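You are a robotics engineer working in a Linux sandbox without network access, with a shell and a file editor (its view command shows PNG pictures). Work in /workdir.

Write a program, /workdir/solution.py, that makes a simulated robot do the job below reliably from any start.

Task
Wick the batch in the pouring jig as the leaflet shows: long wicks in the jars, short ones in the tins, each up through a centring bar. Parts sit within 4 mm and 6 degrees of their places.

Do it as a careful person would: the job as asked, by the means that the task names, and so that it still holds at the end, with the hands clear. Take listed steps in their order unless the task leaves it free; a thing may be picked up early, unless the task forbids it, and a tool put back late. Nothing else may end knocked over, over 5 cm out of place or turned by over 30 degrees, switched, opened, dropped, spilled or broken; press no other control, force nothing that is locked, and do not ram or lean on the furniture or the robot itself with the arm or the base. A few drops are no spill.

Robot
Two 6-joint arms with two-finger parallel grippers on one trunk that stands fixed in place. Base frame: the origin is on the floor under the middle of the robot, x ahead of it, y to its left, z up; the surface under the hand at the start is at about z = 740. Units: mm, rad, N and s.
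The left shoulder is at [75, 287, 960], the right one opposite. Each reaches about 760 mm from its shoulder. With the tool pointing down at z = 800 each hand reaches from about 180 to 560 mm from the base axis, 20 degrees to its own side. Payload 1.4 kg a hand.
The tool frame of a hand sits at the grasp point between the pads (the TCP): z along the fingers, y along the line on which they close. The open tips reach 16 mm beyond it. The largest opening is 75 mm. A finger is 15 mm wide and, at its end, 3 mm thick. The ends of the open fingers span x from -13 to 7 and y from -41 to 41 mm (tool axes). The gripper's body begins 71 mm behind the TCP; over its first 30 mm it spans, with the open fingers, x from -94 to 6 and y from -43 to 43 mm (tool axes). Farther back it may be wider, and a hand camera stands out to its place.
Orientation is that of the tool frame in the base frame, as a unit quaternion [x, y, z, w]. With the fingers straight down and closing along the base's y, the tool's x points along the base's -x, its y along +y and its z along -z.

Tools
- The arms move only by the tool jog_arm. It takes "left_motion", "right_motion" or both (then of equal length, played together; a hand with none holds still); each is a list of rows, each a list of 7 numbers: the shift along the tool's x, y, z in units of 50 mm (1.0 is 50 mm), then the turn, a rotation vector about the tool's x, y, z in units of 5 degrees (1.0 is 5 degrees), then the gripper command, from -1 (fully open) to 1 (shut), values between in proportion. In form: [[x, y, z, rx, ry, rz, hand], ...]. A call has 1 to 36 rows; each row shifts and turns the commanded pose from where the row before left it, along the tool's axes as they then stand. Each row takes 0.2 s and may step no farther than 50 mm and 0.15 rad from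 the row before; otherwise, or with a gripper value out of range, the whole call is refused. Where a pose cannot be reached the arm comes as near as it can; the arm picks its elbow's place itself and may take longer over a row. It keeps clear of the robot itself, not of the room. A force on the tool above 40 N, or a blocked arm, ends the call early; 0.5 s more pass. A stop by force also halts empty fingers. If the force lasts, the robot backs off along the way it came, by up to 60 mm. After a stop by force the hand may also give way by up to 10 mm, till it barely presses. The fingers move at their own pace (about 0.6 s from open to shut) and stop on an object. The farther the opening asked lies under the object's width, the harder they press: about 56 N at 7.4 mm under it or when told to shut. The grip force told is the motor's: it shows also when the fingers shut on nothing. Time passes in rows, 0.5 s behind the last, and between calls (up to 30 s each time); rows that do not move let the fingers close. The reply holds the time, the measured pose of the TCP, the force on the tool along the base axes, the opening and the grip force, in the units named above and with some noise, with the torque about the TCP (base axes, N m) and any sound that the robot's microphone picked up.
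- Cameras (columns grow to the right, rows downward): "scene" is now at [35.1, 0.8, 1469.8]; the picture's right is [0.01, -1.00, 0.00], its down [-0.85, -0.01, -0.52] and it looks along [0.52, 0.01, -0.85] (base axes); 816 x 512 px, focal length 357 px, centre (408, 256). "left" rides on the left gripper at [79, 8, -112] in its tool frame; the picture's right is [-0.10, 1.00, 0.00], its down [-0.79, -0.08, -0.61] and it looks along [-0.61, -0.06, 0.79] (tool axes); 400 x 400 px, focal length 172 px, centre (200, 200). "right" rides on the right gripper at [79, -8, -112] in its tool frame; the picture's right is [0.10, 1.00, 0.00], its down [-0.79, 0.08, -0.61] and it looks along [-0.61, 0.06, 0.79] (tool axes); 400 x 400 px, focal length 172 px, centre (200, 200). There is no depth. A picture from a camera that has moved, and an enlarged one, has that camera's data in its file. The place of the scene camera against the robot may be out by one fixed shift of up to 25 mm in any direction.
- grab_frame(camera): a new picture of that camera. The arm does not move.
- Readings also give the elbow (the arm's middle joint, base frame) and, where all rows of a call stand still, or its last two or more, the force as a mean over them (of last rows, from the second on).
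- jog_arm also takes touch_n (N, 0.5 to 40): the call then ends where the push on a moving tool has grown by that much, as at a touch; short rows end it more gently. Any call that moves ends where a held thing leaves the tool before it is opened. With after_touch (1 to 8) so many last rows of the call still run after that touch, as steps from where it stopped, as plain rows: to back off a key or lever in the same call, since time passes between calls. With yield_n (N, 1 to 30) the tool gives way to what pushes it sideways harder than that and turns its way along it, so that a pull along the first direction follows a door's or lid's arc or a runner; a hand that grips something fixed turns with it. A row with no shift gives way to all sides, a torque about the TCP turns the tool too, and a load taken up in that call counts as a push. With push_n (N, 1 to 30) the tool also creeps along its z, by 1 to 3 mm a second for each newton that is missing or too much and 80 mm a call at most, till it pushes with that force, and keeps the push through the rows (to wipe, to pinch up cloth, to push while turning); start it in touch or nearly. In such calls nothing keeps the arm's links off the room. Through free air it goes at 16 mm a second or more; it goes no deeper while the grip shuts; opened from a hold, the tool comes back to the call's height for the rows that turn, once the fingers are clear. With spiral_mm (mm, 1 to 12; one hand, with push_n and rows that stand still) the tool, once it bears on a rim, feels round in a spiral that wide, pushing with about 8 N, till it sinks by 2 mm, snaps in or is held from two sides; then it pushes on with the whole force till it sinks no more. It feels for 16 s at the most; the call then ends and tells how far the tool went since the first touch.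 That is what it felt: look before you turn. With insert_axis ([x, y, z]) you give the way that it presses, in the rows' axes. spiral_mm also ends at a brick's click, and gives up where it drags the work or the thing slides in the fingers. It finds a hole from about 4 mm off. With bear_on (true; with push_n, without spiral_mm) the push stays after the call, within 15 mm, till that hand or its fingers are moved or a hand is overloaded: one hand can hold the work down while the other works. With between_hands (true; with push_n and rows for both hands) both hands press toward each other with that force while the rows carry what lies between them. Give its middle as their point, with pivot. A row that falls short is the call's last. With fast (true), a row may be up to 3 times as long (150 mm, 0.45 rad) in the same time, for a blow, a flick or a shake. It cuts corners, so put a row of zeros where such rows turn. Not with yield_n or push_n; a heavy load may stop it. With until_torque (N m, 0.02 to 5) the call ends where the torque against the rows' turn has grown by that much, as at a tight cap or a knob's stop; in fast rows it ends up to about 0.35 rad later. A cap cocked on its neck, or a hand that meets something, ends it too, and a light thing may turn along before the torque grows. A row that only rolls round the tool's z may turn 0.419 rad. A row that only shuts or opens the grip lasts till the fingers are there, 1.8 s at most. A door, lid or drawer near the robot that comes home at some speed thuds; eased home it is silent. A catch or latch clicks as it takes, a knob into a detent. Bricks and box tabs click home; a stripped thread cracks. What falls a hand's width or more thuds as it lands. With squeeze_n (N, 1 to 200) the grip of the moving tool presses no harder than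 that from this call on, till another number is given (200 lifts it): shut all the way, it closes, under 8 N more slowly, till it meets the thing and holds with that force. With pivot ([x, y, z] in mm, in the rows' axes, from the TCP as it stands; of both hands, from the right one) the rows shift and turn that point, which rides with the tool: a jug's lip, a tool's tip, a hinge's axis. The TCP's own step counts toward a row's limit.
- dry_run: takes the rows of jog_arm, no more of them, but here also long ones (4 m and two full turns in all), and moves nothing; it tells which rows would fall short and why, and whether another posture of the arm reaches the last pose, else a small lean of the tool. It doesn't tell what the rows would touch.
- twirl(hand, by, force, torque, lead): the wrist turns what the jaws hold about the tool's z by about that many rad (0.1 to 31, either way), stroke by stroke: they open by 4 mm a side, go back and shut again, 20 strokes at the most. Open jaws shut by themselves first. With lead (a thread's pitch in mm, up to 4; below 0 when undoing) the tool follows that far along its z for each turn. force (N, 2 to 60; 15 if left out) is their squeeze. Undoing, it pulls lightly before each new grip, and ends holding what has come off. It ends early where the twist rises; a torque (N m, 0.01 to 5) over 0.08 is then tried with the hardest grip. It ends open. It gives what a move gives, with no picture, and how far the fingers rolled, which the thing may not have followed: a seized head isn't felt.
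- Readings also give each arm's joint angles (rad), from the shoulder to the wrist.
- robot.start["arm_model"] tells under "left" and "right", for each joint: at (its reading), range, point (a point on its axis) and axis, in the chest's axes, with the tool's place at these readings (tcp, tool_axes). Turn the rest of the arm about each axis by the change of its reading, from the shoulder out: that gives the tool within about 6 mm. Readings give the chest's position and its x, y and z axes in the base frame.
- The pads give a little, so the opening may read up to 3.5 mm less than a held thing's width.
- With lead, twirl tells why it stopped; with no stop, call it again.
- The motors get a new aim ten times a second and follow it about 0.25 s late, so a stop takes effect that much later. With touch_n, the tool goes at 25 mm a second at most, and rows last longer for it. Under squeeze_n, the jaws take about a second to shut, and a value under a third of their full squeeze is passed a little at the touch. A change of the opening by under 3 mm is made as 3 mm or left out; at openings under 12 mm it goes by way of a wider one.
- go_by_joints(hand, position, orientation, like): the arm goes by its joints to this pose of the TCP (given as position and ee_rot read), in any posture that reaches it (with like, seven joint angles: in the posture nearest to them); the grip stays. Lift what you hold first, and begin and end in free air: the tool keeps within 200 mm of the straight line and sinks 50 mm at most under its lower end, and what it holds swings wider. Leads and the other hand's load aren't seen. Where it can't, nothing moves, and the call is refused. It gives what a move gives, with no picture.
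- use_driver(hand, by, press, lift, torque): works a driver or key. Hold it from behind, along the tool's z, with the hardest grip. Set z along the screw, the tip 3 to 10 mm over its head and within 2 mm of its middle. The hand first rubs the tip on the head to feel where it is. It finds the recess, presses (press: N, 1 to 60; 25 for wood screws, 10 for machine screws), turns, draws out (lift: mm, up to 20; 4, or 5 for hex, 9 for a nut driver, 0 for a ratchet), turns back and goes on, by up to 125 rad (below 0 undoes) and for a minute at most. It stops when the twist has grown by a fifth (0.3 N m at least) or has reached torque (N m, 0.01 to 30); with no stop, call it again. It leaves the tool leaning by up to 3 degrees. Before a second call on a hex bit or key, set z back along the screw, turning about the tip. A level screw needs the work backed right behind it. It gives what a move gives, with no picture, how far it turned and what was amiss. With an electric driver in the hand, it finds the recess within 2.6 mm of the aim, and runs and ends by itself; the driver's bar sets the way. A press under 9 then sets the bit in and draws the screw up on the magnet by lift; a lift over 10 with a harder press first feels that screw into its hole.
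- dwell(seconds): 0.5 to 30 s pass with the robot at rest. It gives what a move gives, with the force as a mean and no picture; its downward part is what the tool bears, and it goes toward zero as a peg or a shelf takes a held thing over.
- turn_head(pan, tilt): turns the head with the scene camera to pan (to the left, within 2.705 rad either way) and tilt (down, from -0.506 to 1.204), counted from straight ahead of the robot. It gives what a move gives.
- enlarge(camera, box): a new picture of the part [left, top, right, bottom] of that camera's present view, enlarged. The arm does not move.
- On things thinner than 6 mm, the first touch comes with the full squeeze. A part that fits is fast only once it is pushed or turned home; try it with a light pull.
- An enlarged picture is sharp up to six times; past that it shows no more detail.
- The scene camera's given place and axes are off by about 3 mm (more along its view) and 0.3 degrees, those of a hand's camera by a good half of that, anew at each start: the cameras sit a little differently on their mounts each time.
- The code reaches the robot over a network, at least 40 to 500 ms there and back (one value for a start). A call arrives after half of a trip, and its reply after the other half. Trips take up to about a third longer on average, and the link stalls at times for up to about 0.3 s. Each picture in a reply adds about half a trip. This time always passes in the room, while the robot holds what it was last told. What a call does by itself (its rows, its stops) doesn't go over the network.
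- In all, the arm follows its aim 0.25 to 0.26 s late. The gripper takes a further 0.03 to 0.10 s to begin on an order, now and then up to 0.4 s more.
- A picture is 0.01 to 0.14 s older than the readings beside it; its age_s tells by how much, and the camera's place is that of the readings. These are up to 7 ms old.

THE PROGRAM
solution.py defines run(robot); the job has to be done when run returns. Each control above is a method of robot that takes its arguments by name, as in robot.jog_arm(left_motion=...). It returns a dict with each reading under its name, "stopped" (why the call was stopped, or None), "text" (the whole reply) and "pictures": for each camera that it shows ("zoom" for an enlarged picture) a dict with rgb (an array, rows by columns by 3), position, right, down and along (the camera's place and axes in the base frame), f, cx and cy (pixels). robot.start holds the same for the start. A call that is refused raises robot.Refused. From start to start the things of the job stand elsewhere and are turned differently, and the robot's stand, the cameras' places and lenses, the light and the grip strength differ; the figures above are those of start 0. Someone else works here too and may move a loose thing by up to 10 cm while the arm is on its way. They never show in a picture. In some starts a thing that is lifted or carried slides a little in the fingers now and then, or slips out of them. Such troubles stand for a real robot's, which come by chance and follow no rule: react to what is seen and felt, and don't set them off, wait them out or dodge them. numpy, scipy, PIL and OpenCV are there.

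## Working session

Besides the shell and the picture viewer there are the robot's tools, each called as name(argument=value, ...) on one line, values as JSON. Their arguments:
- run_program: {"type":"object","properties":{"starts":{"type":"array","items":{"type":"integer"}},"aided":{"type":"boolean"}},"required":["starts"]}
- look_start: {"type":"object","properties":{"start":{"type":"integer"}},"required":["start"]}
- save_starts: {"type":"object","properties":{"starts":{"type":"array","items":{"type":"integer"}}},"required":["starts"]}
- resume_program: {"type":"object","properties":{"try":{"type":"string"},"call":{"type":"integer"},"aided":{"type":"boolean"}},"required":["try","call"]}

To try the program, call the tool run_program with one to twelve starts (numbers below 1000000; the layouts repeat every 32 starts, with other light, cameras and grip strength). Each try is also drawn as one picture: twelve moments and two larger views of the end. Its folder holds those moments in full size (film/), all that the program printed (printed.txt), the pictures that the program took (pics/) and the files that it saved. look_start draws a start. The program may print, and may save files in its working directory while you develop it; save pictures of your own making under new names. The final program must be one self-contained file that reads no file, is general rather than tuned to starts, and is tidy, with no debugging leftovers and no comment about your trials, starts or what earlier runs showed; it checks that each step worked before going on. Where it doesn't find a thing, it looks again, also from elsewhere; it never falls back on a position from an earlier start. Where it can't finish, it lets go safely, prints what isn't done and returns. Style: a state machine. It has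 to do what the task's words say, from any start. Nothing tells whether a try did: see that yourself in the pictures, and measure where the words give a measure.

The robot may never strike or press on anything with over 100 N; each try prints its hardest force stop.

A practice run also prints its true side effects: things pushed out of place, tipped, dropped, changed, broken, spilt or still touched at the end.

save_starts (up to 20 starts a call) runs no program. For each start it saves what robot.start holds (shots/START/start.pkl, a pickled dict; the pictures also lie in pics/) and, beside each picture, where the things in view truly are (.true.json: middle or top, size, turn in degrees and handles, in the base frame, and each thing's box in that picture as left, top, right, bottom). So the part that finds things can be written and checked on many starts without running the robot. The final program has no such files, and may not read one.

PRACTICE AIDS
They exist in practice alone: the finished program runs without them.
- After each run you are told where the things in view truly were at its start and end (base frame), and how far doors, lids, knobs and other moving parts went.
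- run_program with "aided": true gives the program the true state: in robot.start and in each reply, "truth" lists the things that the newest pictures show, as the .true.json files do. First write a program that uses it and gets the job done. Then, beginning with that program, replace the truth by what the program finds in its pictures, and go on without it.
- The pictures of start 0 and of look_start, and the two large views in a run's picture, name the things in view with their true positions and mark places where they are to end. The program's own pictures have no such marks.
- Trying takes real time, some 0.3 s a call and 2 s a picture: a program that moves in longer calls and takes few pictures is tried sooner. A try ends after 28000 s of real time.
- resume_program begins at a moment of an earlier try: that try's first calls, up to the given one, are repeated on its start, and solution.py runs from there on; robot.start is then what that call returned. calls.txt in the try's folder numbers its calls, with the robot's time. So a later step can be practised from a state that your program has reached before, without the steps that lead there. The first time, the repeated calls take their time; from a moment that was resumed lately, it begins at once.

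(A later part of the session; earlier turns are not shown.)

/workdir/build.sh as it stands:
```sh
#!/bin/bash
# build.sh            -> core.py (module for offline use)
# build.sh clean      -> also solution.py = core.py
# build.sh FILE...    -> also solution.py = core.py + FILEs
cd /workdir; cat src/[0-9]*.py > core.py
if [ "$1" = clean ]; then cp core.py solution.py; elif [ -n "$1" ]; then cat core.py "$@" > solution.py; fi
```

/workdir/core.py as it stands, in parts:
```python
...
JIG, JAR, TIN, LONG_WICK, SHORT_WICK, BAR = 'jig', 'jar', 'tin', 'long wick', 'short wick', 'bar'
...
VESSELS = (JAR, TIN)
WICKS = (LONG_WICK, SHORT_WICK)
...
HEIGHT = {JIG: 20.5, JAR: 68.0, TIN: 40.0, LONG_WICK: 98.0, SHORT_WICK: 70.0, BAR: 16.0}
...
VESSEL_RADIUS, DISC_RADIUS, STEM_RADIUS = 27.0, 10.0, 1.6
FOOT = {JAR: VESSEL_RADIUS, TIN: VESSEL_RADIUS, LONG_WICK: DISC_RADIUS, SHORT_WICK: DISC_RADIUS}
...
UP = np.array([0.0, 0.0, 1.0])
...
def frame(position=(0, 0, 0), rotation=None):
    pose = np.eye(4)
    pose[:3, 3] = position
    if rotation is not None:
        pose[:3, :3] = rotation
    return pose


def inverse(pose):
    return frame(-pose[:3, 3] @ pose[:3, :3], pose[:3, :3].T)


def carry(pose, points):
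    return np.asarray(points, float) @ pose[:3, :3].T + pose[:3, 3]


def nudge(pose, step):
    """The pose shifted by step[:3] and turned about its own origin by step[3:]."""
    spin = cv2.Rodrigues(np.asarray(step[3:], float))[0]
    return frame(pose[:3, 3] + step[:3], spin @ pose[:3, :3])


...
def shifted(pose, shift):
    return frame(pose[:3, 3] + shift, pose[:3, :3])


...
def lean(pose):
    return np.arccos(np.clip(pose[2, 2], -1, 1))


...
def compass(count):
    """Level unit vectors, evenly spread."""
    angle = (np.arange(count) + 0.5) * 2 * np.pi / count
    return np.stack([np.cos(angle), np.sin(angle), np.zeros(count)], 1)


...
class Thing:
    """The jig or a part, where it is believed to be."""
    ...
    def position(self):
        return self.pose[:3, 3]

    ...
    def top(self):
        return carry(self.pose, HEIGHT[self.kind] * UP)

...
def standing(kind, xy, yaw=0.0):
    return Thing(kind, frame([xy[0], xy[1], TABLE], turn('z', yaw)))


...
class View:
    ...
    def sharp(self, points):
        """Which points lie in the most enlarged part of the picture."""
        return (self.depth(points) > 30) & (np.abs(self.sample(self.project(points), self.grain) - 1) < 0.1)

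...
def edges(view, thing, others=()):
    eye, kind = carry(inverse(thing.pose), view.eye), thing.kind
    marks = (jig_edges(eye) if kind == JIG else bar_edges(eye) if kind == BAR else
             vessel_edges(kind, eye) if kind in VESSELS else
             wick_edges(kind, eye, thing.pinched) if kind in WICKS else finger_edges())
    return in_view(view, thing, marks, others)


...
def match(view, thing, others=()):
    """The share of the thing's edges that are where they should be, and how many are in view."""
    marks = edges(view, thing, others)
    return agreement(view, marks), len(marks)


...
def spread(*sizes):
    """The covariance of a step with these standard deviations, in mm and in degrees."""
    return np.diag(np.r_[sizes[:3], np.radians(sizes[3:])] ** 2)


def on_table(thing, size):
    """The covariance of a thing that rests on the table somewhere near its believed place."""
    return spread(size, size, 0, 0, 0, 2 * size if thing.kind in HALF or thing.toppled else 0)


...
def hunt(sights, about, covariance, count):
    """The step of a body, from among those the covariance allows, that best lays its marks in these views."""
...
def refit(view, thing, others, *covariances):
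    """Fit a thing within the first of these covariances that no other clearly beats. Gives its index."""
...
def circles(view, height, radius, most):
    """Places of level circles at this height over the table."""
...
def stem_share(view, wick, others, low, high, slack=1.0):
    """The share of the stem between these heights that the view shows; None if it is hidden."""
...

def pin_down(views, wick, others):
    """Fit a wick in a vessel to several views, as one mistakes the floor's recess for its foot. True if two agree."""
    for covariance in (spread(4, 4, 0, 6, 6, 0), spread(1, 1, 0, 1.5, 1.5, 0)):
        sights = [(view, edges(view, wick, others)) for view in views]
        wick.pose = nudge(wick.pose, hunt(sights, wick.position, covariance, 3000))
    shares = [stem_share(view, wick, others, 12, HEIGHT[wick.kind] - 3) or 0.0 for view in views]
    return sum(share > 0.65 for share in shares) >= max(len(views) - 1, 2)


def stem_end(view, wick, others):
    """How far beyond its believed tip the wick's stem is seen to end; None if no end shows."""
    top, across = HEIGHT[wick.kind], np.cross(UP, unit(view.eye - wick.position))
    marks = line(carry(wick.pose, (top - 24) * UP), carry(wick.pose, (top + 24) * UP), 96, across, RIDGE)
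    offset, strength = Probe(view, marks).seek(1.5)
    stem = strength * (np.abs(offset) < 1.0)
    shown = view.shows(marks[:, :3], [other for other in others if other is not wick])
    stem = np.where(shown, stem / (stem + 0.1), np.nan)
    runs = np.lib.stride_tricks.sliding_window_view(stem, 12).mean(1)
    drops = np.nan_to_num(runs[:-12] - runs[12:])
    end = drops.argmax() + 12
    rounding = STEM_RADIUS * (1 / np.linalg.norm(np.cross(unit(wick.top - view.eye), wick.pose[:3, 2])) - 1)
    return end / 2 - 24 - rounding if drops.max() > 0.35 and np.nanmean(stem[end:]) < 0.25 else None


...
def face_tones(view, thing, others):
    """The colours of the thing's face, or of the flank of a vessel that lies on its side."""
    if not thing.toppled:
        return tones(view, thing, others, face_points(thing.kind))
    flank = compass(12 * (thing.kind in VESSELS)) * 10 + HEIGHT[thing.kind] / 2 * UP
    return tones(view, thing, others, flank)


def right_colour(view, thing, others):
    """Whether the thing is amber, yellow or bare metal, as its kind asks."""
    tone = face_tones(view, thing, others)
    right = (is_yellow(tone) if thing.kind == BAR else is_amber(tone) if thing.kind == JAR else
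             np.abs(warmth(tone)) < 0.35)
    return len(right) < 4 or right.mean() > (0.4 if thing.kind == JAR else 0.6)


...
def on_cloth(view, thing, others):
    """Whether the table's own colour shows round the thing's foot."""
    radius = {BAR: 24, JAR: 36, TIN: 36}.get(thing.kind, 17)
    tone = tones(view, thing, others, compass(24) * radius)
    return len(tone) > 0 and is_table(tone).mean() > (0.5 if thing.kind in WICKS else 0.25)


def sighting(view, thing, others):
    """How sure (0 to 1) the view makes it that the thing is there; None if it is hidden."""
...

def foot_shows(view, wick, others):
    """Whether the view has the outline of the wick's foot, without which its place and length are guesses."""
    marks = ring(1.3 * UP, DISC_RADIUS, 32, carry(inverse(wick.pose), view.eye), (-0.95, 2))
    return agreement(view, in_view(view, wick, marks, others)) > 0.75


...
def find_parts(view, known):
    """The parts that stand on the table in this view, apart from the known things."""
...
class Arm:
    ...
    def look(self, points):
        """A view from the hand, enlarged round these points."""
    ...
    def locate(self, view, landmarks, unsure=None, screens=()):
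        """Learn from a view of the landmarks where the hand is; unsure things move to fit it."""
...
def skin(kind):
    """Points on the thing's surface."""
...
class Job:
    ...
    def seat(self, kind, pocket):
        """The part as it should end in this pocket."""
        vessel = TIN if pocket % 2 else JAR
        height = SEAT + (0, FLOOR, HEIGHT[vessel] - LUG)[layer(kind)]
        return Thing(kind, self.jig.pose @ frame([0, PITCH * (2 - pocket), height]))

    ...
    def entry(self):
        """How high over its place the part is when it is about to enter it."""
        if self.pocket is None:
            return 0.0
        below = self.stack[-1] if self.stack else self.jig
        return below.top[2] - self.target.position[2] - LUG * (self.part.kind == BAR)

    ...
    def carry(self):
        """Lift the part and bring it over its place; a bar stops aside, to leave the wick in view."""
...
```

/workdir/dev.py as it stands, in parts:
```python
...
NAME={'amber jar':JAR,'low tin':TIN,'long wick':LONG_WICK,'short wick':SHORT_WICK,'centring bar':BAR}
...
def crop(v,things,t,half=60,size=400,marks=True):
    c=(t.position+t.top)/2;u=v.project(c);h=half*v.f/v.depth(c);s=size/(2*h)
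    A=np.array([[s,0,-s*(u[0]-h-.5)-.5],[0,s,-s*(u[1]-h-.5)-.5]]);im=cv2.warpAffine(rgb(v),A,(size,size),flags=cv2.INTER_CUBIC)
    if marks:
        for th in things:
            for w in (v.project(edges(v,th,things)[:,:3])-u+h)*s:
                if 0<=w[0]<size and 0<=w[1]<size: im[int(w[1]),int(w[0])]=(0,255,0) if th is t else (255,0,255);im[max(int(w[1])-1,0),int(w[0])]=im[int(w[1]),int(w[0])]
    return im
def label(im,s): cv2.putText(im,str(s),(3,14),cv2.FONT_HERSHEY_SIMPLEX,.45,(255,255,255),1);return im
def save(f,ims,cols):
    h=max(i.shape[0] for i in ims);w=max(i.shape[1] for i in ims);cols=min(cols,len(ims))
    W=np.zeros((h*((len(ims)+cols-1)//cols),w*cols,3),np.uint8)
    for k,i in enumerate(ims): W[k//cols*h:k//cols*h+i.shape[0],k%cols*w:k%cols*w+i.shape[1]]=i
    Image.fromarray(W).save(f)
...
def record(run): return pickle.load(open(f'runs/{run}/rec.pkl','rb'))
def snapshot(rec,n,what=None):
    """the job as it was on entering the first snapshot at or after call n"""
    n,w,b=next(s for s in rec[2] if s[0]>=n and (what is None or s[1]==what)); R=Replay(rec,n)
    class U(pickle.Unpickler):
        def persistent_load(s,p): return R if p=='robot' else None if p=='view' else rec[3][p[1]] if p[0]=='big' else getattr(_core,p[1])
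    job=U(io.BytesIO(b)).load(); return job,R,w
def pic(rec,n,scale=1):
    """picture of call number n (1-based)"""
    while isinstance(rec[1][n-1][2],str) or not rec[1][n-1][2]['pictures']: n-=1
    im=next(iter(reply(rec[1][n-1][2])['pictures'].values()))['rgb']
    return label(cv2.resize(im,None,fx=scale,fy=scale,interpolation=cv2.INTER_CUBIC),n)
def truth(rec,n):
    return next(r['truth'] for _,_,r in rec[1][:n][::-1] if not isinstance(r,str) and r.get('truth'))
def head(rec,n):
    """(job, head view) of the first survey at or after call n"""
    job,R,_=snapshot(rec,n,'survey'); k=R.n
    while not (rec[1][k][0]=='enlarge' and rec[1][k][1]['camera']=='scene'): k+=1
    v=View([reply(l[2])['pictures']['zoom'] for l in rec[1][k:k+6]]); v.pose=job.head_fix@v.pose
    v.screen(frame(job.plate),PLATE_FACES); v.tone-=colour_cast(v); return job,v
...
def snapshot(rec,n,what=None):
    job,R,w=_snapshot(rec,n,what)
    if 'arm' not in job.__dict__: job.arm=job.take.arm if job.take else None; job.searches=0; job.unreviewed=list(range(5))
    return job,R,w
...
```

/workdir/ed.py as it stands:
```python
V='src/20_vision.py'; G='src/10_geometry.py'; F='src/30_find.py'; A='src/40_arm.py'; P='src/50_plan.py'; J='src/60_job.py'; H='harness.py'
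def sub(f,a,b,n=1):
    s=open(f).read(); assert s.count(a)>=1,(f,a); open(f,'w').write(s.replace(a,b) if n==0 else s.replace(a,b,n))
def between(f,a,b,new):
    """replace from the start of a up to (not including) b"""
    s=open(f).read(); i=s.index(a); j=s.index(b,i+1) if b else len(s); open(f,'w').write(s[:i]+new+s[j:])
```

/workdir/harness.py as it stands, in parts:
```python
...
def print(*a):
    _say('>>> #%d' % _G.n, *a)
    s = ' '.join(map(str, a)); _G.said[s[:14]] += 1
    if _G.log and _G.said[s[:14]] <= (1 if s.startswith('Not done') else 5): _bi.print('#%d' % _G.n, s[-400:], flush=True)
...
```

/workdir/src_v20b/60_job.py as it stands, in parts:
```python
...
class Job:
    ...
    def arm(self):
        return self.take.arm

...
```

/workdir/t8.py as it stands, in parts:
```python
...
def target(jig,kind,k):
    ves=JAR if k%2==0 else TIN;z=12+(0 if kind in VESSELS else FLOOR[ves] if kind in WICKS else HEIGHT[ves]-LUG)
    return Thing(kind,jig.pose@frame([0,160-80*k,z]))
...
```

```bash
cd /workdir && export OMP_NUM_THREADS=1 OPENBLAS_NUM_THREADS=1 && ./build.sh && cat > t63.py <<'EOF'
from dev import *
ims=[]
rec=record('023_start104'); job,v=head(rec,163); known=job.things; 
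base=[job.jig,*itertools.chain(*job.stacks)]
P=find_parts(v,base); print([(p.kind,p.position[:2]) for p in P])
C=circles(v,HEIGHT[JAR],VESSEL_RADIUS-1,40); print(C[np.argmin(np.hypot(*(C-[495,430]).T))],np.argmin(np.hypot(*(C-[495,430]).T)))
t=standing(JAR,[488+job.jig.position[0]-435,422+job.jig.position[1]-70]); print(t.position,v.sharp(t.top[None]),on_cloth(v,t,base),right_colour(v,t,base)); refit(v,t,base,on_table(t,4)); print(t.position,sighting(v,t,base),right_colour(v,t,base),face_tones(v,t,base))
ims+=[crop(v,[t],t,70,400,marks=False),crop(v,[t],t,70,400)]
for n in (174,244): ims.append(cv2.resize(pic(rec,n),(400,400),interpolation=cv2.INTER_AREA))
rec=record('023_start106')
for n in (304,307,310,313): ims.append(cv2.resize(pic(rec,n),(400,400),interpolation=cv2.INTER_AREA))
rec=record('023_start100')
for n in (377,380,386,390): ims.append(cv2.resize(pic(rec,n),(400,400),interpolation=cv2.INTER_AREA))
save('v/m.png',ims,4)
EOF
python3 t63.py
```

```text
[('jar', array([507.91, 146.59])), ('jar', array([599.47, 150.43])), ('bar', array([341.36, -33.56])), ('bar', array([347.97, 263.38])), ('bar', array([ 313.67, -296.6 ])), ('bar', array([321.83, 180.17])), ('bar', array([287.13,  65.78])), ('short wick', array([241.37, 312.53])), ('short wick', array([513.76, 247.92])), ('long wick', array([ 231.94, -102.91])), ('long wick', array([ 380.66, -181.82])), ('long wick', array([ 569.36, -200.72]))]
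[488. 430.] 8
[488.33 430.18 740.  ] [ True] False True
[487.34 429.75 740.  ] 0.8782051282051282 True [[4.67 4.31 4.04]
 [4.68 4.32 4.07]
 [4.65 4.28 4.04]
 [4.64 4.28 4.02]
 [4.64 4.26 4.03]
 [4.62 4.23 3.92]
 [4.61 4.21 3.83]
 [4.64 4.25 3.79]
 [4.73 4.35 3.84]
 [4.73 4.36 3.86]
 [4.73 4.36 3.89]
 [4.72 4.36 3.95]
 [4.72 4.35 4.01]
 [4.69 4.34 4.02]
 [4.64 4.23 3.83]
 [4.58 4.24 4.03]
 [4.52 4.22 4.08]
 [4.57 4.26 4.04]
 [4.61 4.26 3.91]
 [4.62 4.26 3.9 ]
 [4.69 4.31 3.83]
 [4.68 4.34 3.93]
 [4.63 4.31 4.04]
 [4.69 4.33 3.99]]
```

View /workdir/v/m.png

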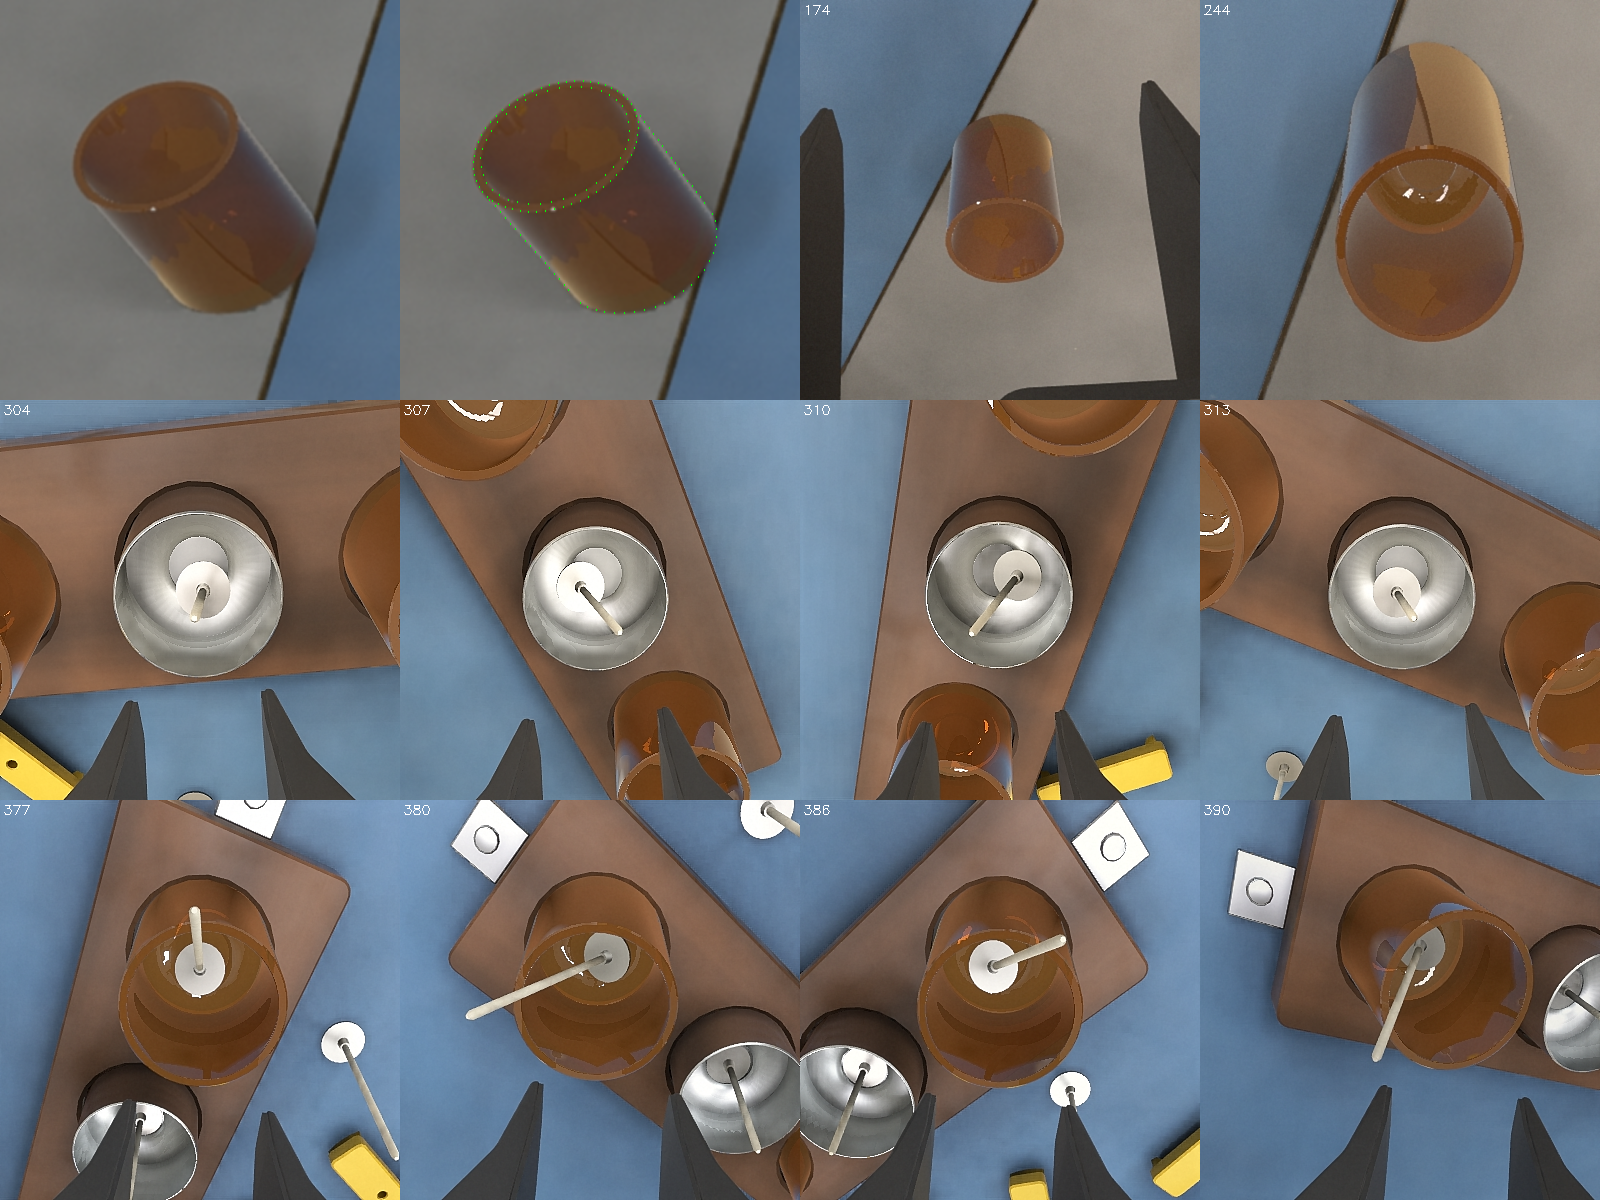

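```bash
cd /workdir && export OMP_NUM_THREADS=1 OPENBLAS_NUM_THREADS=1 && python3 - <<'EOF'
from ed import *
between(F,'def pin_down(','def stem_end(','')
sub(F,'def foot_shows(','''def pin_down(views, part, others, reach, count):
    """Fit a part to several views at once, within about so many mm and degrees. Gives the share of its edges found."""
    for size in (reach, 1.2):
        sights = [(view, edges(view, part, others)[::1 if part.kind in WICKS else 3]) for view in views]
        covariance = spread(size, size, size / 3, size, size, size * (part.kind not in WICKS))
        part.pose = nudge(part.pose, hunt(sights, part.position, covariance, count))
    return np.mean([match(view, part, others)[0] for view in views])


def borne_out(views, part, others):
    """Whether two views or more, and all but one, show the part. Of a wick in a vessel the stem counts."""
    shares = [stem_share(view, part, others, 12, HEIGHT[part.kind] - 3) if part.kind in WICKS else
              sighting(view, part, others) for view in views]
    return sum((share or 0.0) > 0.6 for share in shares) >= max(len(views) - 1, 2)


def find_askew(views, seat, others):
    """The part that is meant for this seat, however it leans there; None if the views don't show it."""
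    leans = np.radians(range(18, 109, 18) if seat.kind in VESSELS else (12, 24))
    fits = []
    for spin in np.vstack([np.zeros(3), *(angle * compass(10) for angle in leans)]):
        part = Thing(seat.kind, nudge(seat.pose, np.r_[0, 0, 0, spin]))
        if part.kind in VESSELS:
            part.pose = shifted(part.pose, (seat.middle - part.middle) * [1, 1, 0] + 4 * UP)
        if part.kind != BAR:
            part.pose = shifted(part.pose, FOOT[part.kind] * np.sin(lean(part.pose)) * UP)
        fits.append((pin_down(views, part, others, 10 if part.kind in VESSELS else 5, 1000), part))
    part = max(fits, key=lambda entry: entry[0])[1]
    pin_down(views, part, others, 2, 3000)
    return part if borne_out(views, part, others) else None


def foot_shows(''')
EOF
./build.sh; cat > t64.py <<'EOF'
from dev import *
import multiprocessing as mp
def views_of(rec,n0):
    V=[]
    for n,w,_ in rec[2]:
        if w=='watch_placed' and n+2>=n0 and (not V or n-last<=3) and len(V)<4:
            job,R,_=snapshot(rec,n,w); p=job.part; p.pose=job.target.pose; v=job.arm.look(carry(p.pose,skin(p.kind))); job.arm.locate(v,job.things,screens=[p]); V.append(v); last=n; J=job
    return J,V,last+2
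def one(a):
    run,n=a.split(':')[:2]; rec=record(run); job,V,last=views_of(rec,int(n)); seat=job.target; things=job.things
    if a.count(':')==2: things=things+[job.part]; seat=job.seat(SHORT_WICK if job.part.kind==TIN else LONG_WICK,job.pocket) if a[-1]=='w' else job.seat(JAR,job.pocket+1)
    t0=time.process_time(); p=find_askew(V,seat,things); dt=time.process_time()-t0
    if p is None: print(a,len(V),'None',round(dt,1)); return [label(crop(v,things,seat,70,300,marks=False),a) for v in V]+[np.zeros((300,300,3),np.uint8)]*(4-len(V))
    j=job.jig.position; M=frame([385+50*round((j[0]-385)/50),20+50*round((j[1]-20)/50),740])@inverse(job.jig.pose); c=carry(M,p.middle)
    t=min([t for t in truth(rec,last) if NAME.get(t['name'])==p.kind],key=lambda t:np.linalg.norm(c-t['centre']))
    print(a,len(V),p.kind,'lean %.1f true %s'%(np.degrees(lean(p.pose)),t['tilt']),'err',t['centre']-c,np.array([match(v,p,things)[0] for v in V]),round(dt,1))
    return [label(crop(v,things+[p],p,70,300),a) for v in V]+[np.zeros((300,300,3),np.uint8)]*(4-len(V))
if __name__=='__main__':
    ims=sum(mp.Pool(2).map(one,sys.argv[1:],1),[]); save('v/m.png',ims[:16],4)
EOF
python3 t64.py 023_start96:293 023_start106:304 023_start100:377 023_start100:392 023_start100:407 022_start58:288 020_start90:300 023_start101:424 023_start106:371
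```

```text
023_start96:293 4 jar lean 77.5 true 76 err [ 0.53 -0.52  0.49] [0.85 0.68 0.73 0.95] 7.2
023_start100:392 4 long wick lean 25.4 true 25 err [-1.03 -0.37  0.13] [0.87 0.92 1.   0.98] 4.1
022_start58:288 4 short wick lean 11.5 true 12 err [-0.7   0.08 -0.66] [0.98 0.73 0.82 0.98] 3.8
023_start101:424 4 long wick lean 11.2 true 11 err [ 0.14  0.4  -0.78] [0.97 0.96 1.   0.99] 4.4
023_start106:304 4 short wick lean 13.5 true 14 err [-0.1  -0.04 -1.37] [0.71 0.92 0.9  0.97] 3.9
023_start100:377 4 long wick lean 25.5 true 25 err [-0.88 -0.19  0.16] [0.79 1.   1.   1.  ] 4.2
023_start100:407 4 long wick lean 25.1 true 25 err [-1.15 -0.15 -0.11] [0.97 0.96 1.   0.98] 3.9
020_start90:300 3 short wick lean 8.7 true 9 err [-0.25 -0.41 -0.25] [0.9  0.88 0.82] 2.8
023_start106:371 4 short wick lean 6.6 true 7 err [ 0.51  0.36 -1.49] [0.75 0.81 0.97 0.81] 3.9
```

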